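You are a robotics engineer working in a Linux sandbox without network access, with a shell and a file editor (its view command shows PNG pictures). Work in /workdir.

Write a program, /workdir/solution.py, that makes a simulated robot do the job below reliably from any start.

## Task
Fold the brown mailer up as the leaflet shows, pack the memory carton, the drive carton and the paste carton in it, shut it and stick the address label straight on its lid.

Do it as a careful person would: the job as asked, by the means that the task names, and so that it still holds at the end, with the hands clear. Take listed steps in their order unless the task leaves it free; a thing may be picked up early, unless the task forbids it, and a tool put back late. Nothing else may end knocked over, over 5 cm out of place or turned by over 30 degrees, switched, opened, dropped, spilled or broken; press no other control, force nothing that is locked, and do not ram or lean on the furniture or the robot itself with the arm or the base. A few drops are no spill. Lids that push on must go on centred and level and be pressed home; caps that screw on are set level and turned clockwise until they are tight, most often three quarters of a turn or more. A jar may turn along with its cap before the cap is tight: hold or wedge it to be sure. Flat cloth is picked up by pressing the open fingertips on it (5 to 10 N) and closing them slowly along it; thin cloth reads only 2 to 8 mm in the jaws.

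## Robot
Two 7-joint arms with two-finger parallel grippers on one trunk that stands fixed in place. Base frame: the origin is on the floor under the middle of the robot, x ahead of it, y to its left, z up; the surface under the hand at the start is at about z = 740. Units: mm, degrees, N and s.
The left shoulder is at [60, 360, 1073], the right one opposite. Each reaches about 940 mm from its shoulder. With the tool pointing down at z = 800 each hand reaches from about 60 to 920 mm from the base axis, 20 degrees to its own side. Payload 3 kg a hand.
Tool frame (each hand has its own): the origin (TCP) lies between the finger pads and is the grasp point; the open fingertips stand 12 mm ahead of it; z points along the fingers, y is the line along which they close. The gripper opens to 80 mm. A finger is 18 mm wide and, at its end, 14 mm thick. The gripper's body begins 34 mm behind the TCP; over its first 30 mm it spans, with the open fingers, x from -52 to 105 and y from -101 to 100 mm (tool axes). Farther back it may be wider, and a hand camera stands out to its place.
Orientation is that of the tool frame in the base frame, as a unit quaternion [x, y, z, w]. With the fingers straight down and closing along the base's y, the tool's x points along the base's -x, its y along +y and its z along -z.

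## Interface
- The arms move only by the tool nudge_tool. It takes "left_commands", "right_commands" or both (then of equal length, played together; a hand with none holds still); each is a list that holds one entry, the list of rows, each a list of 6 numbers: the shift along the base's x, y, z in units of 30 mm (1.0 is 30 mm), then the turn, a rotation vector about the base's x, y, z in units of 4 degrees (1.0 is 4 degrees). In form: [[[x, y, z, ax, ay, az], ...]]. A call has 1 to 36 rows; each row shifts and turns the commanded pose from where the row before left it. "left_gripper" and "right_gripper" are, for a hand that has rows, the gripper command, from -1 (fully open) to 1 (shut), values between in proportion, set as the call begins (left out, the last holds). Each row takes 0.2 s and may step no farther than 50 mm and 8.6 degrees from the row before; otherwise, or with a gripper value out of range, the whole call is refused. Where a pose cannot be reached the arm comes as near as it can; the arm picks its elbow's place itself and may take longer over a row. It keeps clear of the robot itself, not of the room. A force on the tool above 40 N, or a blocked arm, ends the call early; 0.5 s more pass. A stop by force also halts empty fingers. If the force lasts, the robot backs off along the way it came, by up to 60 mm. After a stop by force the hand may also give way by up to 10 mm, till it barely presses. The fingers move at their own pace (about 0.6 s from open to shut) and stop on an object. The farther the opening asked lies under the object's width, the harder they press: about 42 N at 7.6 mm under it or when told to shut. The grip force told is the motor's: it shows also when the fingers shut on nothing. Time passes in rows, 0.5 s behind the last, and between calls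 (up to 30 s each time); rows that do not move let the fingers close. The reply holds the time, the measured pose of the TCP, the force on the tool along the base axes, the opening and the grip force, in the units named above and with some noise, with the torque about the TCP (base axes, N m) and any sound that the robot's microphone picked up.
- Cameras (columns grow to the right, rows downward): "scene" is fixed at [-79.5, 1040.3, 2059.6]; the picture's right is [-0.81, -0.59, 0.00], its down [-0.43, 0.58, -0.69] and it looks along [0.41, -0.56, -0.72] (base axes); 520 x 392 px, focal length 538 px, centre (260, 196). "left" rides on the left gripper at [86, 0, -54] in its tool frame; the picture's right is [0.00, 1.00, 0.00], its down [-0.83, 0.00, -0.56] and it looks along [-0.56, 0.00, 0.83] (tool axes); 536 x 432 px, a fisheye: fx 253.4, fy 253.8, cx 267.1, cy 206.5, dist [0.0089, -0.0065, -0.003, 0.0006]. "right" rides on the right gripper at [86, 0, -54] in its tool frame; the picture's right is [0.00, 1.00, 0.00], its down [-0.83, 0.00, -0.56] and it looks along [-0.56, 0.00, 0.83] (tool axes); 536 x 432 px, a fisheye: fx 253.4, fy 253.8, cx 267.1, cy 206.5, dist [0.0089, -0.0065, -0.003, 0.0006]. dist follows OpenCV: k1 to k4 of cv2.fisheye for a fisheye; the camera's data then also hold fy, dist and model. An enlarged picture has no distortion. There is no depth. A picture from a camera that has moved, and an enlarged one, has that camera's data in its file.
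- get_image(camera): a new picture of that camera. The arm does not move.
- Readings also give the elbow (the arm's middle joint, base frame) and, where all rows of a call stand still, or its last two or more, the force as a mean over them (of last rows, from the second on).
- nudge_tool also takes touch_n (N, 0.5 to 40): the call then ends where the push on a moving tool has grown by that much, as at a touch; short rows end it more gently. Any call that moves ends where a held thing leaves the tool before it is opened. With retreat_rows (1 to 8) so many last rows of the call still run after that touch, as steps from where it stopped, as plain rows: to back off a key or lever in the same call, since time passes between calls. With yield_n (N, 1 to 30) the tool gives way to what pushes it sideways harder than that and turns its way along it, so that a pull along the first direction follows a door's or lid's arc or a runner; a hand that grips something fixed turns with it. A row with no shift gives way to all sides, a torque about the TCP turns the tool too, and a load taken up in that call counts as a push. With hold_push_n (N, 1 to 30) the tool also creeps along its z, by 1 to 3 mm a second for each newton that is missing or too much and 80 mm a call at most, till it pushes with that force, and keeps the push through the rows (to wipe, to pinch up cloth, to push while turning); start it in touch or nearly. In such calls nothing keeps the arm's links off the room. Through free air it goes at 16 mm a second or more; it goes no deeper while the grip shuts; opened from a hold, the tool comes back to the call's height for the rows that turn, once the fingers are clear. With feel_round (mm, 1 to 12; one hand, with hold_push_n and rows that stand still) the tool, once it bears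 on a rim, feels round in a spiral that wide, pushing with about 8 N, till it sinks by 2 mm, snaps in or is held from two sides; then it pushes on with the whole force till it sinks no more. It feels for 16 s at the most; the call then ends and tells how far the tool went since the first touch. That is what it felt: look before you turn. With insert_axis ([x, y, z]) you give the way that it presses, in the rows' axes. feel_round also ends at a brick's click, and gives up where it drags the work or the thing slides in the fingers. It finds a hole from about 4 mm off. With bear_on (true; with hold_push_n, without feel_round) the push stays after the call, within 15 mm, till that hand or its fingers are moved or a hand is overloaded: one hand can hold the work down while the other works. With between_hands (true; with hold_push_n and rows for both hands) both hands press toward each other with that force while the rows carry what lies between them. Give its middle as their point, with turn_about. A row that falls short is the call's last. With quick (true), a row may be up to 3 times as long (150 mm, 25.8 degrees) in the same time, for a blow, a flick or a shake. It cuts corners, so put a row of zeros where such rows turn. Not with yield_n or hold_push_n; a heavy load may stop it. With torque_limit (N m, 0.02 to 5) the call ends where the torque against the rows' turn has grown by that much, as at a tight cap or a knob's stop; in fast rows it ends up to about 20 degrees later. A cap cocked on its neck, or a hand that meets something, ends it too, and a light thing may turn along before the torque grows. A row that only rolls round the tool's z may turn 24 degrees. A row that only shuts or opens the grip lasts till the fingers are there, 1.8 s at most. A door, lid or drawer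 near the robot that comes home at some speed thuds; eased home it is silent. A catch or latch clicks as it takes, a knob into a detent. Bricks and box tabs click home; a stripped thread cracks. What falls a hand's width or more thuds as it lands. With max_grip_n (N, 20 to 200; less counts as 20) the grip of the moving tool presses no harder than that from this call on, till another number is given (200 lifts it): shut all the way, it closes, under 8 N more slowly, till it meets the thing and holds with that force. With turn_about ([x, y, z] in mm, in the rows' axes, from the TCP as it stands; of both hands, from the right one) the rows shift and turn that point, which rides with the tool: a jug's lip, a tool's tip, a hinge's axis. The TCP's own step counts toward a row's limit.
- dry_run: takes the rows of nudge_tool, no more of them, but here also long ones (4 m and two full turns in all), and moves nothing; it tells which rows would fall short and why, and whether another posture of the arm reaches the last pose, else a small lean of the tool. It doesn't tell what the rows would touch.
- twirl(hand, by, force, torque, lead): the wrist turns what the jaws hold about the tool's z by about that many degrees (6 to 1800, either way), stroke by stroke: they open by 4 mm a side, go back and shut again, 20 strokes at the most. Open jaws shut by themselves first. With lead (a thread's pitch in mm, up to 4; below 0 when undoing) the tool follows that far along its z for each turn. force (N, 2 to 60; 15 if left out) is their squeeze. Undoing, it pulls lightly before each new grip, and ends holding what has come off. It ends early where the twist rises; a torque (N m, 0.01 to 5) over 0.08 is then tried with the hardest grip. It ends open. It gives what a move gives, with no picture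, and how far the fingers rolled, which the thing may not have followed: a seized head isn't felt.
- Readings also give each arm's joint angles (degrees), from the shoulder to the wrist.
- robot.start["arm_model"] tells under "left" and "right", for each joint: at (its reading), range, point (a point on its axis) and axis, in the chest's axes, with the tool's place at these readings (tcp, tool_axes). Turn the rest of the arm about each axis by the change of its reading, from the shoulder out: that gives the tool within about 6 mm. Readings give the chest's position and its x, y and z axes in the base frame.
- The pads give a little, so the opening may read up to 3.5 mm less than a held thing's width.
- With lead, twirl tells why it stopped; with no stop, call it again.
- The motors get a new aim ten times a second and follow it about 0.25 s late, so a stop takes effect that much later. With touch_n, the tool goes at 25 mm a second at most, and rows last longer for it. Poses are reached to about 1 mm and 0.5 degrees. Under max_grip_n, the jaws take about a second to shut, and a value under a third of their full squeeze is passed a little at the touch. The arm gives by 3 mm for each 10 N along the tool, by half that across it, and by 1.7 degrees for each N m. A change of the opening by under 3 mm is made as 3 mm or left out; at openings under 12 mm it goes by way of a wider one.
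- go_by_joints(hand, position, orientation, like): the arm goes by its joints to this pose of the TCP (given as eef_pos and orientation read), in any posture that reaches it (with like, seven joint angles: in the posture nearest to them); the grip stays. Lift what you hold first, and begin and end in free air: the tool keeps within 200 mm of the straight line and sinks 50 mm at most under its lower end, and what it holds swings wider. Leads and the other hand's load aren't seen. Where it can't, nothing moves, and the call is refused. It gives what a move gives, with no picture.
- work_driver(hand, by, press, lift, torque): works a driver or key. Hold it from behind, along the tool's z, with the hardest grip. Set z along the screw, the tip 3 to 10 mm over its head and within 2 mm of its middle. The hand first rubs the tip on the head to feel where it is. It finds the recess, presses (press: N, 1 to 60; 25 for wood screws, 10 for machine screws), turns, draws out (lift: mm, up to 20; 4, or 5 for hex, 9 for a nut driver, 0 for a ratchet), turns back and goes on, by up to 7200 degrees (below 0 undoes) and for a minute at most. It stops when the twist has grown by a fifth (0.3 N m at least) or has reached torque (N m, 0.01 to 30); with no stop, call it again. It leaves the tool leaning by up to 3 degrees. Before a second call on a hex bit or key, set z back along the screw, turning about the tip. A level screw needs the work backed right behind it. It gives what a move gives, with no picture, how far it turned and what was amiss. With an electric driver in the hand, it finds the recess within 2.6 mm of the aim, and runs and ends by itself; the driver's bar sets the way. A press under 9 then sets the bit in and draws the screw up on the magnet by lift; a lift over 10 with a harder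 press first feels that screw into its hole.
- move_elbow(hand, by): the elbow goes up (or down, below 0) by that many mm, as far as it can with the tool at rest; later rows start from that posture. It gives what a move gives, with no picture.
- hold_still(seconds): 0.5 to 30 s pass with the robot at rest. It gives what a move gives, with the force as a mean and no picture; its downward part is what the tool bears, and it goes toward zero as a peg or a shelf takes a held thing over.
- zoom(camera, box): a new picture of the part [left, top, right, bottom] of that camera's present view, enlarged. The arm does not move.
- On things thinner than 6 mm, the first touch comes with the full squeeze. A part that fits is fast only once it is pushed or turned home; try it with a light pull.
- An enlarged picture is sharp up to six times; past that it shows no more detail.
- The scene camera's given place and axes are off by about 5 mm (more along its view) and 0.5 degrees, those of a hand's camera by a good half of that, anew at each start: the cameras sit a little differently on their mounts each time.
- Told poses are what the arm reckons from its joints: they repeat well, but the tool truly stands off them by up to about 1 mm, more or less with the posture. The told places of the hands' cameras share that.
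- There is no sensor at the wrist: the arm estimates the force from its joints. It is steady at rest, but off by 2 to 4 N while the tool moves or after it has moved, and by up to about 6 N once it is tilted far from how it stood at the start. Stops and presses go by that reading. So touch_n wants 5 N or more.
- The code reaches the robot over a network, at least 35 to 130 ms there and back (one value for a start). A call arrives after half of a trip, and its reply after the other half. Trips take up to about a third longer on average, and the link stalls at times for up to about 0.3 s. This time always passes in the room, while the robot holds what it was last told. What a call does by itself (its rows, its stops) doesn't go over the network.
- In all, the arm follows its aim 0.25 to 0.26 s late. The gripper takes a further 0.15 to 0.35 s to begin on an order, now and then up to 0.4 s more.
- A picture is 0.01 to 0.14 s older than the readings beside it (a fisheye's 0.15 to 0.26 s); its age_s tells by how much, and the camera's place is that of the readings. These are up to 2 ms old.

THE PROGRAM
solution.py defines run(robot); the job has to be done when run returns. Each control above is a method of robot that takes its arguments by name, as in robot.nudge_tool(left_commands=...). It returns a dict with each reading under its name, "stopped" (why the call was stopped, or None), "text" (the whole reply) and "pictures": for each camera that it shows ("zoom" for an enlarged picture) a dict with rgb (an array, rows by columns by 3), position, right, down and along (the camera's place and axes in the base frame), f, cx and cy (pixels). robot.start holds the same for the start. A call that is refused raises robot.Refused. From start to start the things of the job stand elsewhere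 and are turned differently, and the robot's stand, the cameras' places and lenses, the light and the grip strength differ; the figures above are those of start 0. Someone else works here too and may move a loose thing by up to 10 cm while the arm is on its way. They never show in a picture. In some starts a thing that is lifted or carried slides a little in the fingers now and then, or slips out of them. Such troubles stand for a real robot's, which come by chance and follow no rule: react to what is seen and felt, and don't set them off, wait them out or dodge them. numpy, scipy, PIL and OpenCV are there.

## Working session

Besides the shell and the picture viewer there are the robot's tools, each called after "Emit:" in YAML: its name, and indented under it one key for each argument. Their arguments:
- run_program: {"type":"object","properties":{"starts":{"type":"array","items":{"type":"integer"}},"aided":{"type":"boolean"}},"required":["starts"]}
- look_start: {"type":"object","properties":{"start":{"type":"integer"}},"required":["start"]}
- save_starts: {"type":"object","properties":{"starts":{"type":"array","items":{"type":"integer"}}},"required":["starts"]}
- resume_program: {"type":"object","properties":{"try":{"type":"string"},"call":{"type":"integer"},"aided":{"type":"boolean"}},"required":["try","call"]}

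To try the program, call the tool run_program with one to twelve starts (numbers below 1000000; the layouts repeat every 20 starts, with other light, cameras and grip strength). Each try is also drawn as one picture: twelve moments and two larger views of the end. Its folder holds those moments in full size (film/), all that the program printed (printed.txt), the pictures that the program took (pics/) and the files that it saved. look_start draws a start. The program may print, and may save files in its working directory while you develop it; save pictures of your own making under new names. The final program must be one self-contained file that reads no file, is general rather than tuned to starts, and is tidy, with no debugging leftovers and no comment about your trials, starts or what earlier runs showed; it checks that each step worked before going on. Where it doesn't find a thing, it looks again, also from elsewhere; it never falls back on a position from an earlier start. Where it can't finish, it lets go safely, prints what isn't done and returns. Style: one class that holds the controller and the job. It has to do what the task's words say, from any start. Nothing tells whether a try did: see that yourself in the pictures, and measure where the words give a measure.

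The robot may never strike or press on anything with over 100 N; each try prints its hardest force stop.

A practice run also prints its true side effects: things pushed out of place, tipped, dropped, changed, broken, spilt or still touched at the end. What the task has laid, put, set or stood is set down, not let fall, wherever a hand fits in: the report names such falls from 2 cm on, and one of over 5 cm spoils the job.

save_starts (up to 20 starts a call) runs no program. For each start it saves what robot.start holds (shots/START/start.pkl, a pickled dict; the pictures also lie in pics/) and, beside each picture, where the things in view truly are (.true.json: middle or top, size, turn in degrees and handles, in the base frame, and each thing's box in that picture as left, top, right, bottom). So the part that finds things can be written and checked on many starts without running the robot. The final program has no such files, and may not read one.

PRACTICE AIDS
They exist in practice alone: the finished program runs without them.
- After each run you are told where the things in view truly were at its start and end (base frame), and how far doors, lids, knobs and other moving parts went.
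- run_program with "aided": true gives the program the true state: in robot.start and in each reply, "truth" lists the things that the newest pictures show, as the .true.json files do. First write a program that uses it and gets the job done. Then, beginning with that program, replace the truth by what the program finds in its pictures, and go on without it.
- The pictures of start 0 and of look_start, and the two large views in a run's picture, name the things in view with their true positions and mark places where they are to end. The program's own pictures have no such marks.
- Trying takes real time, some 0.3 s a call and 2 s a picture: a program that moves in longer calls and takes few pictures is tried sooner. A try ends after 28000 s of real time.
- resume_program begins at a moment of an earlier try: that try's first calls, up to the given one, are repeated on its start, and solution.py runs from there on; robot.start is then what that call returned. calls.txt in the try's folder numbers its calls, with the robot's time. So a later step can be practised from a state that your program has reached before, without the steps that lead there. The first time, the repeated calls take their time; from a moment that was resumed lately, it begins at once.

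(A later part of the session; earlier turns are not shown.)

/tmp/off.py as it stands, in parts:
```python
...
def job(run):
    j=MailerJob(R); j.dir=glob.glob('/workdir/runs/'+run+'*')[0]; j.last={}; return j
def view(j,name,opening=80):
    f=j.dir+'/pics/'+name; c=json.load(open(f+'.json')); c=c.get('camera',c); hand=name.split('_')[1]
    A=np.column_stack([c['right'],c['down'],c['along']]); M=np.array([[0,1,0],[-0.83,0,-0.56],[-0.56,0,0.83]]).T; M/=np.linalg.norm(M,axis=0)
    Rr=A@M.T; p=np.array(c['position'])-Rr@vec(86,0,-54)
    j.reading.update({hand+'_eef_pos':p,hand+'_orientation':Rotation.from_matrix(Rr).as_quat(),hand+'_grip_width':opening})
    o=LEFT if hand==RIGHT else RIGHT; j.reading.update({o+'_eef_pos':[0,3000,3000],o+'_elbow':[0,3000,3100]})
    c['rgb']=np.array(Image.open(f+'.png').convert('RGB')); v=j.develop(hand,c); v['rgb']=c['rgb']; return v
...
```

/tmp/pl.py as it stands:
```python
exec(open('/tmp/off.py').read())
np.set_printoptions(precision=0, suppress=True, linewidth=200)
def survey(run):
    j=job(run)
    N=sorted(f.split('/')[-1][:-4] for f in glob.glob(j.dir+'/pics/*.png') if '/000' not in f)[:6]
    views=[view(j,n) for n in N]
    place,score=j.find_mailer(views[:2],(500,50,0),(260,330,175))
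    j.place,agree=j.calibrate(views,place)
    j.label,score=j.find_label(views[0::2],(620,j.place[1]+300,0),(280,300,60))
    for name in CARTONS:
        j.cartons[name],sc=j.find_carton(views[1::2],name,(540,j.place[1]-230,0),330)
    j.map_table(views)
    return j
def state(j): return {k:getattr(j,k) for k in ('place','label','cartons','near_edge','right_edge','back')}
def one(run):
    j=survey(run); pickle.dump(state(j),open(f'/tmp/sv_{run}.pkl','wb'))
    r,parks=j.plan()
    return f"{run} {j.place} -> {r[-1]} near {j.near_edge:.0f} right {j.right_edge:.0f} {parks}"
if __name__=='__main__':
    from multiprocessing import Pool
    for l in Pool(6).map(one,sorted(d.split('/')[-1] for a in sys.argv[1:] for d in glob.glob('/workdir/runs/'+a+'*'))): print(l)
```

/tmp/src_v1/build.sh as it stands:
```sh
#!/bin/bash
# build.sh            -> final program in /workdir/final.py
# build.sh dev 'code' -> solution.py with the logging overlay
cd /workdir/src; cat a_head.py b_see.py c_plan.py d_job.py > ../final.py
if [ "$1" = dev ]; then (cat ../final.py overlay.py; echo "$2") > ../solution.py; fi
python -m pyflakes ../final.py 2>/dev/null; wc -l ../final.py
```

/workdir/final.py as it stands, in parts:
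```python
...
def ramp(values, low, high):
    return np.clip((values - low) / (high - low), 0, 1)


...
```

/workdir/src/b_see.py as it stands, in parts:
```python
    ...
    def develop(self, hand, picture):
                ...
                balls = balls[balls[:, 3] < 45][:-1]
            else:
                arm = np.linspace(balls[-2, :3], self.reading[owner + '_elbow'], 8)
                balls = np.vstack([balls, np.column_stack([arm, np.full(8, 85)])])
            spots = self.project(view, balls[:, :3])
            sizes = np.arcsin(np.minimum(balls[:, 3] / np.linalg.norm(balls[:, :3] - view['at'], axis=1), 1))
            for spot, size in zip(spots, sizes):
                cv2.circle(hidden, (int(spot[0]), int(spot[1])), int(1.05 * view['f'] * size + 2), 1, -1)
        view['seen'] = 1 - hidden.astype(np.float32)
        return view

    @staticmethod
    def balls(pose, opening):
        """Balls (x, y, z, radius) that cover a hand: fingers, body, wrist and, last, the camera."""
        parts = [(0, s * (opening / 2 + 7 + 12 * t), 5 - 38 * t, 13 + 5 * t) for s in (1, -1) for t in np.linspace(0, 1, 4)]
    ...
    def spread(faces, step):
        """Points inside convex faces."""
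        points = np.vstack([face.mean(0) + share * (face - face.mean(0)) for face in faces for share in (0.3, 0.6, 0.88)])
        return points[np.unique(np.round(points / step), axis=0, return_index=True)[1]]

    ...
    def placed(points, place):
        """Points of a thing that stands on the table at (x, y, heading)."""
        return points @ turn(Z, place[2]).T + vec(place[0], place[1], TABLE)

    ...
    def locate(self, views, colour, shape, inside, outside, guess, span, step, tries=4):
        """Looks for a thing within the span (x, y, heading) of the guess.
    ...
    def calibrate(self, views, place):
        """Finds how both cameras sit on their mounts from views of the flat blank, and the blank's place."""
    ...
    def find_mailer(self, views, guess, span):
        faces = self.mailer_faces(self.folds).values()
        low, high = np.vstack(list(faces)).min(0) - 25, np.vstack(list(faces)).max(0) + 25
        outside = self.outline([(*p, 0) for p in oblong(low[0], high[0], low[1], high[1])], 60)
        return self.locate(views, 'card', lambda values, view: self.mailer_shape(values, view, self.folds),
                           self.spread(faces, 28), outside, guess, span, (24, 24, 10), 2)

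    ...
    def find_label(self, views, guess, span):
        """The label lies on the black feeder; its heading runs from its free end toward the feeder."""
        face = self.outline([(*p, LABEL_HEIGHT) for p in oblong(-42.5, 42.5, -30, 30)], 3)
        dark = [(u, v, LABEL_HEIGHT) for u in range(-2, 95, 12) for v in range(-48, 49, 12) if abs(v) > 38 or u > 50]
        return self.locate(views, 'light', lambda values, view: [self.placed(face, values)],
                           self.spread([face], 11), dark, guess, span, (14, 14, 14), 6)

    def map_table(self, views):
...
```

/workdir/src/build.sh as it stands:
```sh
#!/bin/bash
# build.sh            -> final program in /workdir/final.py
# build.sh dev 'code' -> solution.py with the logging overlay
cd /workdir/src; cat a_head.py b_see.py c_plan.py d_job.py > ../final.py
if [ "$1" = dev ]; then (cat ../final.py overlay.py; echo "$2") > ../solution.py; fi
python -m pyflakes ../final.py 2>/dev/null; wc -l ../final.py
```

View /tmp/o.png

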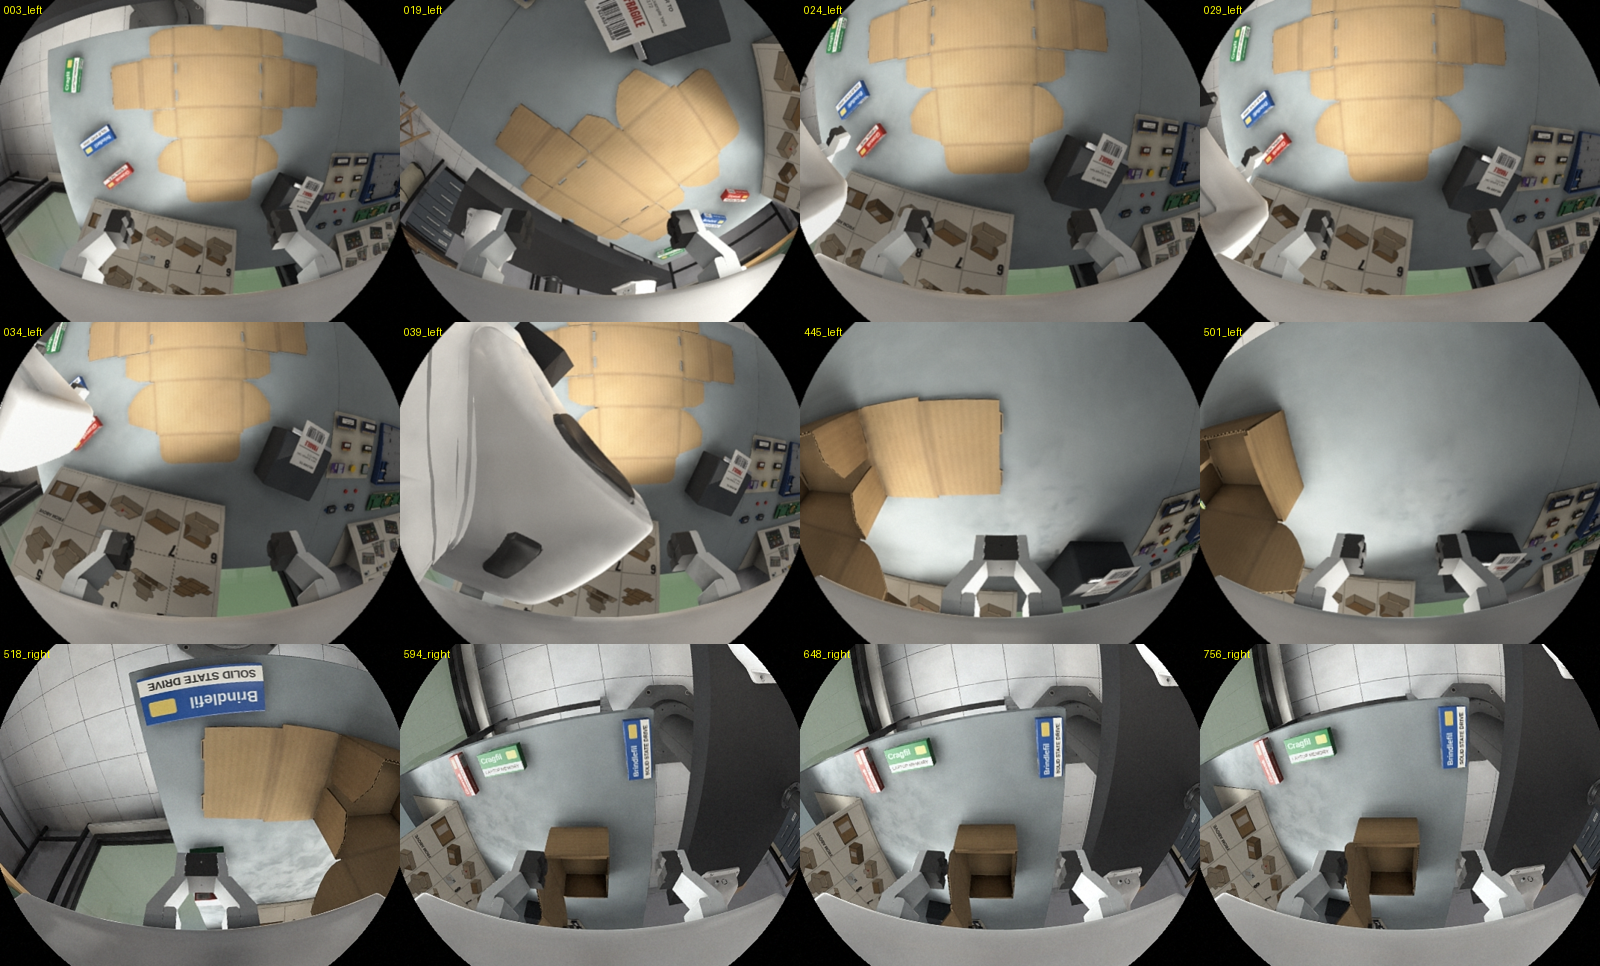

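```bash
cd /workdir && awk '$2>885 && $2<990 {printf "%s:%s:%s ", $1,$2,substr($4,1,3)}' runs/103_start463/calls.txt; echo; echo; tail -n 52 runs/103_start465/calls.txt | awk '{printf "%s:%s:%s ", $1,$2,substr($4,1,3)}'; echo; cat runs/103_start474/printed.txt; cat > /tmp/lab.py <<'E'
exec(open('/tmp/off.py').read())
np.set_printoptions(precision=0, suppress=True, linewidth=200)
def one(run):
    j=job(run)
    N=sorted(f.split('/')[-1][:-4] for f in glob.glob(j.dir+'/pics/*.png') if '/000' not in f)[:6]
    views=[view(j,n) for n in N]
    place,score=j.find_mailer(views[:2],(500,50,0),(260,330,175))
    j.place,agree=j.calibrate(views,place)
    out=f'{run}'
    for mode in (0,25,40):
        for v in views:
            if mode:
                g=v['logs'].mean(2)
                w=v['seen']; loc=cv2.GaussianBlur(np.exp(g)*w,(0,0),mode)/(cv2.GaussianBlur(w,(0,0),mode)+1e-3)
                v['light']=ramp(np.exp(g)/(loc+1e-3),0.45,1.55)
        l,s=j.find_label(views[0::2],(620,j.place[1]+300,0),(280,300,60))
        out+=f' | {l} {s:.2f}'
    return out
if __name__=='__main__':
    from multiprocessing import Pool
    for l in Pool(6).map(one,sorted(d.split('/')[-1] for a in sys.argv[1:] for d in glob.glob('/workdir/runs/'+a+'*'))): print(l)
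E
nproc; time python /tmp/lab.py 103 102 099
```

```text
556:885.1:nud 557:886.2:hol 558:886.2:get 559:887.5:hol 560:887.6:get 561:891.7:nud 562:893.1:nud 563:897.2:nud 564:899.0:nud 565:900.2:nud 566:902.9:nud 567:904.7:nud 568:907.1:nud 569:909.5:nud 570:911.5:nud 571:913.1:nud 572:915.5:nud 573:917.1:nud 574:918.5:nud 575:920.2:nud 576:923.9:go_ 577:926.2:nud 578:930.2:go_ 579:931.7:nud 580:933.2:nud 581:934.3:hol 582:934.3:get 583:935.5:hol 584:935.6:get 585:937.5:nud 586:941.9:go_ 587:944.0:nud 588:945.1:hol 589:945.2:get 590:946.4:nud 591:947.8:nud 592:948.9:hol 593:948.9:get 594:951.5:nud 595:952.9:nud 596:954.0:hol 597:954.0:get 598:956.3:nud 599:957.9:nud 600:959.0:hol 601:959.0:get 602:961.4:nud 603:964.1:nud 604:965.1:hol 605:965.2:get 606:968.9:nud 607:970.3:nud 608:971.4:nud 609:972.9:nud 610:974.9:nud 611:978.5:go_ 612:979.7:nud 613:980.9:go_ 614:982.2:nud 615:983.8:nud 616:984.8:hol 617:984.9:get 618:986.1:hol 619:986.1:get 620:987.9:nud 

532:825.1:go_ 533:828.2:nud 534:829.3:hol 535:829.3:get 536:834.8:go_ 537:837.0:nud 538:838.6:nud 539:840.2:nud 540:842.1:nud 541:845.1:nud 542:846.3:nud 543:848.4:nud 544:850.4:go_ 545:853.6:nud 546:855.6:nud 547:856.6:hol 548:856.7:get 549:858.5:nud 550:860.5:nud 551:861.5:hol 552:861.6:get 553:862.9:hol 554:862.9:get 555:867.0:nud 556:868.4:nud 557:871.8:nud 558:873.5:nud 559:874.7:nud 560:877.5:nud 561:879.2:nud 562:881.1:nud 563:883.5:nud 564:885.3:nud 565:886.9:nud 566:887.6:nud 567:889.6:nud 568:891.2:nud 569:891.9:nud 570:893.9:nud 571:895.5:nud 572:896.2:nud 573:897.6:nud 574:899.8:nud 575:902.5:nud 576:903.6:hol 577:903.6:get 578:904.8:hol 579:904.8:get 580:907.7:hol 581:907.8:get 582:908.9:hol 583:909.0:get 
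Trying again to stick the label on: stopped in row 1 (left hand): the force on the tool passed its limit at 40 N (the readings are from after the stop); the commanded pose is now the measured one
The mailer is folded, packed, shut and labelled.
2
099_start401 | [647. 339. -15.] 0.81 | [647. 338. -15.] 0.68 | [647. 338. -15.] 0.72
099_start402 | [669. 285. -31.] 0.63 | [669. 284. -30.] 0.61 | [669. 284. -30.] 0.68
099_start403 | [485. 379. -27.] 0.76 | [485. 379. -27.] 0.64 | [485. 379. -27.] 0.71
099_start406 | [719. 269. -29.] 0.82 | [719. 269. -29.] 0.70 | [719. 269. -29.] 0.73
099_start408 | [511. 261.   2.] 0.76 | [512. 261.   3.] 0.77 | [512. 261.   3.] 0.79
099_start409 | [578. 375.  35.] 0.70 | [578. 375.  35.] 0.71 | [577. 375.  35.] 0.76
099_start413 | [673. 258. -31.] 0.66 | [673. 258. -31.] 0.58 | [673. 258. -31.] 0.62
099_start414 | [600. 313.  17.] 0.66 | [600. 313.  18.] 0.59 | [600. 313.  17.] 0.64
099_start416 | [670. 343.  36.] 0.72 | [670. 343.  36.] 0.64 | [388.  77.  29.] 0.15
099_start417 | [679. 229. -37.] 0.64 | [679. 229. -37.] 0.60 | [679. 229. -37.] 0.66
099_start420 | [609. 364. -12.] 0.77 | [609. 363. -13.] 0.61 | [609. 363. -12.] 0.70
099_start425 | [582. 218.  14.] 0.19 | [501. 361.  15.] 0.77 | [501. 361.  15.] 0.80
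102_start442 | [668. 284. -30.] 0.78 | [669. 284. -31.] 0.70 | [669. 284. -31.] 0.75
102_start444 | [688. 331.  -7.] 0.83 | [688. 331.  -7.] 0.67 | [688. 331.  -7.] 0.69
102_start445 | [501. 360.  15.] 0.77 | [501. 360.  15.] 0.71 | [501. 360.  15.] 0.74
102_start447 | [766. 372. -17.] 0.74 | [766. 372. -17.] 0.66 | [766. 372. -17.] 0.69
102_start449 | [580. 375.  35.] 0.75 | [580. 375.  35.] 0.67 | [580. 375.  35.] 0.71
102_start450 | [616. 322.  34.] 0.81 | [616. 323.  34.] 0.74 | [616. 323.  34.] 0.80
102_start451 | [685. 341. -29.] 0.83 | [685. 340. -29.] 0.75 | [685. 341. -30.] 0.77
102_start452 | [650. 346.  -5.] 0.73 | [650. 346.  -5.] 0.62 | [650. 346.  -5.] 0.72
102_start455 | [635. 308.  20.] 0.71 | [635. 308.  20.] 0.61 | [635. 308.  20.] 0.68
102_start457 | [676. 229. -35.] 0.77 | [676. 229. -36.] 0.67 | [676. 229. -36.] 0.73
102_start458 | [631. 455. -20.] 0.69 | [631. 455. -20.] 0.69 | [631. 455. -20.] 0.72
102_start459 | [759. 286.  18.] 0.81 | [759. 286.  18.] 0.75 | [759. 286.  18.] 0.78
103_start460 | [609. 364. -13.] 0.68 | [609. 364. -12.] 0.66 | [609. 364. -12.] 0.74
103_start461 | [645. 339. -15.] 0.75 | [645. 339. -15.] 0.67 | [645. 339. -15.] 0.72
103_start463 | [486. 378. -28.] 0.82 | [486. 378. -27.] 0.64 | [486. 378. -28.] 0.73
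103_start465 | [500. 361.  14.] 0.74 | [500. 361.  15.] 0.74 | [500. 361.  14.] 0.74
103_start466 | [721. 269. -29.] 0.69 | [721. 269. -29.] 0.66 | [721. 269. -29.] 0.69
103_start468 | [511. 261.   3.] 0.74 | [511. 261.   3.] 0.69 | [511. 261.   3.] 0.74
103_start469 | [577. 375.  35.] 0.81 | [577. 375.  35.] 0.70 | [577. 375.  35.] 0.74
103_start473 | [672. 257. -31.] 0.71 | [672. 257. -32.] 0.63 | [672. 257. -32.] 0.70
103_start474 | [602. 311.  18.] 0.76 | [602. 311.  18.] 0.70 | [602. 311.  18.] 0.75
103_start476 | [670. 345.  37.] 0.80 | [670. 345.  37.] 0.74 | [670. 345.  37.] 0.81
103_start478 | [630. 455. -20.] 0.72 | [630. 455. -20.] 0.71 | [630. 455. -20.] 0.74
103_start498 | [592. 271.   9.] 0.22 | [629. 454. -20.] 0.65 | [629. 454. -20.] 0.70
real	2m24.908s
user	4m3.780s
sys	0m42.630s
```

```bash
cd /workdir && grep -l "fold_wall" runs/0[89]*/log.txt runs/1*/log.txt 2>/dev/null | wc -l; grep -h "SHORT" runs/0[789]*/log.txt runs/1*/log.txt 2>/dev/null | grep -i "wall" | cut -c1-170 | tail -20; for f in runs/0[89]*/log.txt; do p=$(grep PLAN $f | head -1 | sed 's/.*-> //' | cut -c1-24); n=$(grep -c "STOP seat_wall" $f); l=$(grep "work/fold_wall\|logged/fold_wall" $f | grep " r(" | head -2 | tail -1 | sed 's/.* r(/r(/' | cut -c1-95); [ -n "$l" ] && echo "$(basename $(dirname $f)) $p st$n $l"; done | tail -50
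```

```text
44
[275] t406 ** SHORT logged/fold_wall left hand out of reach, approached as far as the arm can: ro
[228] t369 ** SHORT logged/fold_wall left hand out of reach, approached as far as the arm can: ro
[238] t391 ** SHORT logged/fold_wall left hand out of reach, approached as far as the arm can: ro
[248] t409 ** SHORT logged/fold_wall left hand out of reach, approached as far as the arm can: ro
[252] t412 ** SHORT logged/fold_wall left hand out of reach, approached as far as the arm can: ro
[253] t413 ** SHORT logged/fold_wall left hand out of reach, approached as far as the arm can: ro
082_start160 [490.  10.   0.] {'memor st0 r(-5.0,-214.6,110.5) F(-1,1,2) w44 j-76,73,78,143,-76,50,58 e212,-639,1149 LBE=90 LWT=89 L=2 RF
082_start162 [470.  10.  -5.] {} 0.35 st0 r(-5.6,-214.5,109.1) F(1,-1,1) w45 j-81,73,78,150,-82,49,65 e186,-652,1148 LBE=90 LWT=88 L=4 RF
082_start163 [420. -20.   5.] {'memor st0 r(-5.5,-214.0,110.7) F(1,-0,-1) w45 j-89,73,79,153,-77,52,50 e146,-665,1153 LBE=90 LWT=88 L=4 R
082_start165 [410. -20.  -0.] {'memor st0 r(-5.8,-214.1,110.9) F(1,-1,-1) w44 j-94,70,79,159,-80,49,57 e121,-668,1163 LBE=90 LWT=88 L=4 R
082_start166 [480.  30.   5.] {} 0.13 st0 r(-5.5,-214.1,110.0) F(1,0,-0) w45 j-72,75,78,140,-76,52,54 e230,-630,1141 LBE=90 LWT=89 L=3 RF
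082_start167 [500. 150.   0.] {'drive st0 r(-5.8,-214.2,110.6) F(2,1,-2) w45 j-51,71,75,132,-77,45,71 e313,-548,1157 LBE=90 LWT=88 L=3 RF
082_start168 [ 410. -100.    5.] {'me st0 r(-4.9,-213.4,109.7) F(-1,2,3) w45 j-103,76,80,155,-74,59,36 e68,-680,1138 LBE=90 LWT=87 L=4 RF
082_start169 [430.  40.   0.] {'memor st0 r(-5.1,-213.5,110.2) F(2,2,0) w45 j-79,74,78,152,-84,50,66 e200,-646,1145 LBE=90 LWT=88 L=4 RFE
082_start173 [480. -30.   0.] {'memor st0 r(-6.1,-213.3,109.8) F(2,-1,-1) w45 j-86,79,80,146,-79,57,54 e164,-666,1117 LBE=90 LWT=87 L=2 R
082_start174 [480. -30.  -0.] {'drive st0 r(-5.8,-215.2,110.5) F(0,1,1) w45 j-86,72,78,148,-76,50,54 e162,-659,1157 LBE=90 LWT=88 L=2 RFE
082_start177 [450. -40.  -5.] {'memor st0 r(-4.9,-214.6,110.4) F(1,-1,-2) w45 j-94,71,78,157,-82,48,61 e120,-669,1160 LBE=90 LWT=88 L=4 R
082_start178 [410. 100.  -5.] {'memor st0 r(-6.3,-214.0,110.3) F(-0,-0,-1) w45 j-68,64,77,154,-89,39,87 e246,-600,1192 LBE=90 LWT=88 L=4 
090_start180 [470.  20.  -0.] {'memor st0 r(-6.3,-214.0,110.7) F(-1,-1,-0) w45 j-77,73,78,146,-79,49,61 e207,-641,1151 LBE=90 LWT=90 L=3 
090_start181 [440.  40.  -5.] {'memor st0 r(-5.3,-213.7,109.7) F(-0,0,1) w45 j-78,68,78,154,-85,44,75 e199,-637,1176 LBE=90 LWT=88 L=2 RF
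090_start184 [480.  40.  -0.] {'memor st0 r(-5.2,-213.4,110.1) F(1,2,-2) w45 j-72,69,77,144,-77,45,63 e230,-623,1167 LBE=90 LWT=89 L=2 RF
090_start185 [410. -10.  -0.] {'memor st0 r(-6.6,-214.5,110.6) F(1,0,-1) w44 j-90,69,79,158,-80,48,59 e140,-661,1170 LBE=90 LWT=88 L=4 RF
090_start188 [420. -90.   5.] {'memor st0 r(-6.5,-213.4,110.1) F(-2,0,1) w45 j-101,76,80,154,-75,58,38 e79,-680,1135 LBE=90 LWT=88 L=4 RF
090_start190 [440.  40.  -0.] {'memor st0 r(-7.0,-212.9,109.9) F(-1,2,-2) w45 j-77,70,78,152,-83,46,70 e207,-637,1164 LBE=90 LWT=88 L=3 R
090_start191 [490.  40.   0.] {} 0.01 st0 r(-6.2,-214.1,110.0) F(-1,-2,0) w45 j-72,72,77,143,-78,48,61 e229,-628,1153 LBE=90 LWT=88 L=5 R
090_start192 [480.  70.  -0.] {'drive st0 r(-5.6,-214.2,110.2) F(-0,-0,-2) w45 j-67,77,78,140,-81,52,66 e255,-616,1129 LBE=90 LWT=89 L=2 
090_start195 [450.  30.   0.] {'memor st0 r(52.6,-346.8,299.6) F(-3,1,-1) w26 j-86,73,111,135,-63,92,-38 e159,-646,1195 BW=86 FW=88 LBE=9
090_start196 [490.  50.   5.] {} 0.13 st0 r(-5.7,-214.5,109.9) F(1,-0,-2) w45 j-68,76,78,137,-76,53,54 e249,-619,1132 LBE=90 LWT=87 L=3 R
090_start197 [440. -30.   5.] {} 1.81 st0 r(-6.1,-214.2,109.4) F(-0,-0,-0) w45 j-88,78,80,148,-78,57,48 e152,-670,1121 LBE=90 LWT=88 L=2 
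090_start199 [490.  70.   5.] {} 0.20 st0 r(-6.1,-213.5,110.5) F(3,1,1) w45 j-65,73,77,136,-74,50,57 e265,-603,1148 LBE=90 LWT=88 L=4 RFE
095_start200 [470.  20.   0.] {'memor st0 r(-6.0,-214.1,110.2) F(-2,-1,-0) w45 j-78,72,78,148,-79,49,61 e200,-644,1154 LBE=90 LWT=88 L=5 
095_start201 [420.  60.   0.] {'memor st0 r(-5.9,-213.9,110.3) F(2,-2,3) w46 j-75,69,78,153,-84,45,71 e216,-630,1170 LBE=90 LWT=88 L=3 RF
095_start202 [470.  10.  -5.] {} 0.35 st0 r(-5.8,-213.4,110.5) F(-1,1,-4) w45 j-81,70,78,150,-81,46,67 e187,-646,1166 LBE=90 LWT=89 L=2 R
095_start203 [420. -10.   5.] {'memor st0 r(-6.2,-214.2,110.5) F(-1,-0,1) w44 j-87,71,79,154,-78,50,54 e157,-660,1159 LBE=90 LWT=88 L=3 R
095_start205 [410. -10.   0.] {'memor st0 r(-5.7,-213.5,110.2) F(-1,0,1) w45 j-90,71,79,158,-80,49,57 e139,-664,1162 LBE=90 LWT=87 L=2 RF
095_start206 [480.  30.   5.] {} 0.13 st0 r(-5.8,-212.2,109.8) F(0,2,-2) w45 j-72,73,78,140,-74,50,53 e232,-626,1150 LBE=90 LWT=89 L=4 RF
095_start208 [410. -90.   5.] {'memor st0 r(-5.8,-213.5,109.9) F(-1,-0,-3) w45 j-104,74,80,156,-75,56,40 e66,-678,1147 LBE=90 LWT=87 L=2 
095_start209 [440.  40.  -0.] {'memor st0 r(-5.6,-213.7,110.6) F(1,-2,-1) w45 j-76,70,78,151,-82,46,69 e212,-635,1164 LBE=90 LWT=87 L=2 R
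095_start213 [480. -30.  -5.] {'memor st0 r(-6.5,-213.9,109.9) F(-1,2,1) w45 j-87,69,78,152,-79,47,61 e155,-657,1169 LBE=90 LWT=88 L=3 RF
095_start214 [480. -30.  -0.] {'drive st0 r(-5.9,-212.9,109.8) F(0,-0,-0) w45 j-85,74,79,147,-76,52,52 e166,-660,1147 LBE=90 LWT=88 L=2 R
095_start216 [490.  50.   5.] {} 0.13 st0 r(-5.8,-214.1,109.9) F(0,-2,-2) w45 j-69,74,78,139,-75,52,57 e247,-618,1144 LBE=90 LWT=88 L=4 R
095_start217 [440. -30.   5.] {} 2.08 st0 r(-5.6,-214.1,110.0) F(0,0,-1) w45 j-87,72,79,149,-73,53,45 e156,-662,1153 LBE=90 LWT=88 L=4 RF
098_start220 [450.  50.   0.] {'memor st0 r(-5.7,-214.4,109.9) F(2,1,1) w45 j-72,67,77,147,-78,44,64 e230,-619,1177 LBE=90 LWT=88 L=3 RFE
098_start225 [410. -10.   0.] {'memor st0 r(-6.4,-214.0,109.4) F(1,-1,-0) w45 j-91,72,78,159,-83,49,62 e135,-667,1156 LBE=90 LWT=88 L=2 R
098_start226 [460.  50.  -0.] {} 360. st0 r(-5.9,-214.2,109.4) F(-1,1,-1) w45 j-73,73,78,148,-83,48,70 e226,-631,1150 LBE=90 LWT=87 L=3 R
098_start227 [500. 150.  -0.] {'drive st0 r(-5.2,-212.4,110.6) F(0,1,0) w45 j-50,69,74,132,-77,43,74 e314,-542,1166 LBE=90 LWT=89 L=2 RFE
098_start229 [420.  40.  -0.] {'memor st0 r(-6.4,-213.8,109.9) F(1,-1,1) w45 j-79,68,78,156,-84,44,72 e195,-641,1172 LBE=90 LWT=88 L=3 RF
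098_start231 [490.  40.  -0.] {} 310. st0 r(-7.1,-213.7,109.3) F(-2,1,-2) w45 j-72,72,77,143,-78,48,62 e232,-626,1154 LBE=90 LWT=88 L=4 R
098_start234 [480. -30.   0.] {'drive st0 r(-5.1,-213.9,109.7) F(1,-2,0) w45 j-85,73,78,147,-76,52,51 e168,-659,1148 LBE=90 LWT=87 L=4 RF
098_start237 [440. -30.   5.] {} 309. st0 r(-5.5,-213.1,110.1) F(-0,-0,1) w45 j-88,73,79,150,-74,53,47 e154,-663,1151 LBE=90 LWT=87 L=4 R
```

```bash
cd /workdir && python - <<'E'
import re
s=open('src/b_see.py').read()
s=s.replace("""        view['seen'] = 1 - hidden.astype(np.float32)
        return view
""","""        view['seen'] = 1 - hidden.astype(np.float32)
        grey = np.exp(logs.mean(2))
        around, weight = (cv2.GaussianBlur(image * view['seen'], (0, 0), 32) for image in (grey, 1))
        view['lighter'] = ramp(grey * weight / (around + 1e-3), 0.45, 1.55)
        return view
""")
s=s.replace("""        \"\"\"The label lies on the black feeder; its heading runs from its free end toward the feeder.\"\"\"
""","""        \"\"\"The label lies on the black feeder; its heading runs from its free end toward the feeder.

        In the shade it is only lighter than what lies around it.
        \"\"\"
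""")
s=s.replace("""        return self.locate(views, 'light', lambda values, view: [self.placed(face, values)],
                           self.spread([face], 11), dark, guess, span, (14, 14, 14), 6)
""","""        for colour in ('light', 'lighter'):
            place, score = self.locate(views, colour, lambda values, view: [self.placed(face, values)],
                                       self.spread([face], 11), dark, guess, span, (14, 14, 14), 6)
            if score > 0.5:
                break
        return place, score
""")
open('src/b_see.py','w').write(s)
E
src/build.sh; time python /tmp/pl.py 103_start498 103_start478 102_start458 097_start318 2>&1 | cut -c1-300
```

```text
1685 ../final.py
097_start318 [389. 242.   2.] -> [410.  70.  -5.] near 262 right -211 {'memory': array([ 530., -170.,    0.]), 'drive': array([ 300., -150.,   90.]), 'paste': array([ 630., -160.,   90.])}
102_start458 [388. 242.   2.] -> [400. 100.  -5.] near 261 right -209 {'memory': array([ 450., -180.,    0.]), 'drive': array([ 560., -130.,    0.]), 'paste': array([ 300., -120.,   90.])}
103_start478 [388. 242.   2.] -> [410. 100.  -5.] near 260 right -209 {'memory': array([ 460., -180.,    0.]), 'drive': array([ 570., -130.,    0.]), 'paste': array([ 310., -120.,   90.])}
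103_start498 [387. 241.   2.] -> [400. 100.  -5.] near 259 right -210 {'memory': array([ 500., -180.,    0.]), 'drive': array([ 610., -140.,    0.]), 'paste': array([ 290., -150.,   90.])}
real	0m39.527s
user	1m5.959s
sys	0m11.333s
```

```bash
cd /workdir && f=runs/082_start178/log.txt; awk '/===== fold the right wall/{p=1} /===== pack/{p=0} p' $f | sed 's/ L[BW][ET]=.*|/ |/' | grep -v SEAT | cut -c1-175 | tail -32; grep "PLAN" $f | cut -c1-200; echo; f=runs/098_start229/log.txt; awk '/===== fold the right wall/{p=1} /===== pack/{p=0} p' $f | sed 's/ L[BW][ET]=.*|/ |/' | grep "fold_wall " | cut -c1-150 | head -4
```

```text
[345] t553 logged/fold_wall/crease_wall r(-6.3,-214.0,110.3) F(-0,-0,-1) w45 j-68,64,77,154,-89,39,87 e246,-600,1192 |err [0.7 0.1 0.7] t0 
[346] t555 logged/fold_wall/crease_wall r(-6.2,-195.0,53.8) F(1,0,0) w45 j-58,69,66,150,-116,37,107 e285,-581,1157 |err [0.7 0.1 0.7] t1 
[347] t556 fold_wall/crease_wall/grip r(-6.4,-195.0,53.8) F(1,-0,0) w20 j-58,69,66,150,-116,37,107 e285,-581,1157 |err [0.7 0.1 0.7] t1 
[348] t558 crease_wall/clamp/grip r(-6.5,-195.2,53.9) F(1,-1,0) w3 j-58,69,66,150,-116,37,107 e285,-581,1157 |err [0.7 0.1 0.7] t0 
[349] t562 logged/fold_wall/crease_wall r(-6.5,-76.3,124.1) F(3,-3,3) w3 j-9,54,73,117,-66,89,99 e340,-325,1237 |err [0.7 0.1 0.7] t0 
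[351] t568 logged/fold_wall/crease_wall r(-6.8,-142.2,112.0) F(1,-2,1) w3 j-38,56,81,140,-80,65,102 e322,-458,1242 |err [0.7 0.1 0.7] t0 
[352] t570 fold_wall/crease_wall/grip r(-6.0,-142.0,112.4) F(1,-2,0) w58 j-38,56,81,140,-80,65,102 e322,-458,1242 |err [0.7 0.1 0.7] t0 
[353] t571 logged/fold_wall/crease_wall r(-6.6,-137.6,159.7) F(1,-1,1) w58 j-41,54,89,140,-73,69,99 e308,-467,1257 |err [0.7 0.1 0.7] t0 
[354] t573 _run_code/logged/fold_wall r(-6.5,-204.1,79.8) F(-1,-1,1) w58 j-73,84,60,152,-106,26,78 e220,-645,1066 |err [0.7 1.1 0.7] t0 
[355] t575 _run_code/logged/fold_wall r(-5.8,-139.9,68.0) F(1,-1,1) w58 j-62,91,61,145,-132,31,106 e271,-605,1028 |err [0.7 1.1 0.7] t0 
[356] t576 _run_code/logged/fold_wall r(-5.7,-93.9,77.2) F(-0,-2,-0) w58 j-50,89,70,143,-123,46,109 e322,-554,1051 |err [0.7 1.1 0.7] t0 
[357] t579 _run_code/logged/fold_wall r(-5.9,-74.0,70.6) F(0,-3,4) w58 j-36,82,77,136,-105,66,109 e363,-478,1102 FW=88 L=3 RBE=90 RFE=90 RIW=86 RLW=-6 ROW=90 RWT=19 |err [0.7 
[358] t580 _run_code/logged/fold_wall r(-6.0,-80.4,49.9) F(1,-2,4) w39 j-28,78,76,131,-98,74,108 e374,-439,1118 BW=87 FW=88 L=3 RBE=90 RFE=90 RIW=120 ROW=90 RWT=20 |err [0.7 0
[359] t582 _run_code/logged/fold_wall r(-6.1,-88.2,46.4) F(1,2,1) w25 j-30,78,76,132,-99,73,108 e372,-447,1118 FW=88 L=3 RBE=90 RFE=90 RIW=136 RLW=-6 ROW=90 RWT=20 |err [0.7 1
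[360] t584 logged/fold_wall/seat_wall r(-5.7,-96.9,47.3) F(1,-2,-0) w12 j-31,78,76,134,-99,74,107 e369,-455,1118 FW=88 L=4 RBE=90 RFE=90 RIW=127 RLW=-6 ROW=90 RWT=46 |err [ 1.
[361] t585 logged/fold_wall/seat_wall r(-5.4,-98.3,48.9) F(1,1,1) w30 j-32,78,76,134,-99,74,107 e369,-457,1119 FW=88 L=4 RBE=90 RFE=90 RIW=124 RLW=-6 ROW=90 RWT=38 |err [ 0.7 
[362] t586 fold_wall/seat_wall/push r(-5.5,-96.6,39.9) F(3,2,18) w30 j-31,78,75,133,-99,73,107 e370,-454,1115 FW=88 L=3 RBE=89 RFE=89 RIW=86 RLW=-6 ROW=89 RWT=77 |err [ 0.7  4
[363] t588 logged/fold_wall/seat_wall r(-6.3,-98.3,45.1) F(2,0,1) w26 j-32,78,75,134,-99,73,107 e369,-456,1119 FW=88 L=4 RBE=89 RFE=89 RIW=107 RLW=-6 ROW=89 RWT=60 |err [ 0.7 
[364] t590 logged/fold_wall/seat_wall r(-6.5,-98.9,45.3) F(1,-1,0) w10 j-32,78,75,134,-99,73,107 e369,-456,1120 FW=88 L=4 RBE=90 RFE=90 RIW=119 RLW=-6 ROW=90 RWT=60 |err [ 0.7
[365] t593 fold_wall/seat_wall/push r(-6.5,-98.6,40.5) F(0,-5,28) w10 j-31,78,75,134,-99,72,107 e369,-455,1119 FW=88 L=3 RBE=90 RFE=90 RIW=109 RLW=-6 ROW=90 RWT=70 |err [ 0.7 
[366] t594 logged/fold_wall/seat_wall r(-6.7,-98.4,41.3) F(1,-2,4) w30 j-32,78,75,134,-99,72,107 e369,-456,1120 FW=88 L=3 RBE=90 RFE=90 RIW=102 RLW=-6 ROW=90 RWT=64 |err [ 0.7
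[367] t595 fold_wall/seat_wall/push r(-6.8,-97.8,38.7) F(0,-5,25) w30 j-32,78,74,133,-99,71,106 e369,-456,1118 FW=88 L=3 RBE=90 RFE=90 RIW=80 RLW=-6 ROW=90 RWT=86 |err [ 0.7  
[368] t597 logged/fold_wall/seat_wall r(-6.0,-98.4,43.7) F(1,-1,0) w26 j-32,78,75,134,-98,70,106 e367,-460,1120 FW=88 L=4 RBE=89 RFE=89 RIW=101 RLW=-6 ROW=89 RWT=66 |err [ 0.7
[369] t599 logged/fold_wall/seat_wall r(-5.5,-98.9,44.2) F(1,2,-0) w10 j-32,77,75,134,-98,71,107 e368,-456,1125 FW=88 L=4 RBE=90 RFE=90 RIW=113 RLW=-6 ROW=90 RWT=67 |err [ 0.7
[370] t601 fold_wall/seat_wall/push r(-5.2,-98.8,38.5) F(2,-4,31) w11 j-31,77,74,133,-98,70,106 e369,-454,1123 FW=89 L=2 RBE=90 RFE=90 RIW=92 RLW=-6 ROW=90 RWT=89 |err [-0.3  
[371] t602 logged/fold_wall/seat_wall r(-5.3,-99.5,39.2) F(1,-1,2) w30 j-32,77,74,133,-98,70,105 e368,-458,1122 FW=89 L=2 RBE=90 RFE=90 RIW=92 RLW=-6 ROW=90 RWT=87 |err [-0.3 
[372] t604 fold_wall/seat_wall/push r(-5.6,-98.6,37.8) F(0,-4,25) w30 j-32,77,74,133,-98,69,105 e368,-458,1121 FW=89 L=2 RBE=90 RFE=90 RIW=92 RLW=-6 ROW=90 RWT=88 |err [-0.3  
[373] t605 logged/fold_wall/seat_wall r(-5.3,-100.1,42.0) F(1,-1,-1) w26 j-33,78,74,134,-96,68,102 e365,-467,1119 FW=89 L=3 RBE=90 RFE=90 RIW=92 RLW=-6 ROW=90 RWT=87 |err [ 0.
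[374] t606 _run_code/logged/fold_wall r(-5.7,-100.1,47.9) F(1,-2,-1) w40 j-34,77,75,134,-96,68,102 e364,-468,1122 FW=89 L=3 RBE=90 RFE=90 RIW=92 RLW=-6 ROW=90 RWT=87 |err [ 0.
[375] t608 _run_code/logged/fold_wall r(-5.5,-99.8,118.1) F(1,-1,0) w40 j-37,74,84,136,-87,72,100 e354,-479,1152 |err [ 0.7  3.1 -0.3] t1 
[376] t609 _run_code/logged/fold_wall r(-10.7,-239.2,149.7) F(-1,-0,-0) w40 j-65,74,93,152,-79,78,90 e262,-601,1163 BW=89 |err [ 0.7  3.1 -0.3] t2 
[378] t610 LOOK ('right',) [0.99, 0.99] moved 0.9 err [ 1.3  3.3 -0.4] right outer 87/90
[17] t24 PLAN [387.4 242.2   2. ] -> [410. 100.  -5.] {'memory': array([ 460., -180.,    0.]), 'drive': array([ 570., -130.,    0.]), 'paste': array([ 310., -150.,  120.])} 21.416955676980542 261.1697

[356] t589 _run_code/logged/fold_wall r(-5.6,-203.1,79.5) F(3,-1,1) w58 j-84,83,60,153,-90,28,56 e165,-669,1072 |err [ 1.3  0.8 -0.3] t0 
[357] t590 _run_code/logged/fold_wall r(-6.1,-139.4,67.8) F(4,-1,1) w58 j-71,87,59,147,-121,26,89 e230,-638,1048 |err [ 1.3  0.8 -0.3] t0 
[358] t592 _run_code/logged/fold_wall r(-6.4,-93.3,77.1) F(2,-1,-1) w58 j-59,82,68,145,-117,37,100 e290,-592,1086 FW=88 L=3 RBE=90 RFE=90 RIW=68 RLW=-
[359] t594 _run_code/logged/fold_wall r(-5.9,-73.9,71.0) F(2,-5,3) w59 j-45,74,75,141,-102,58,102 e336,-520,1142 FW=88 L=3 RBE=90 RFE=90 RIW=86 RLW=-6
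```

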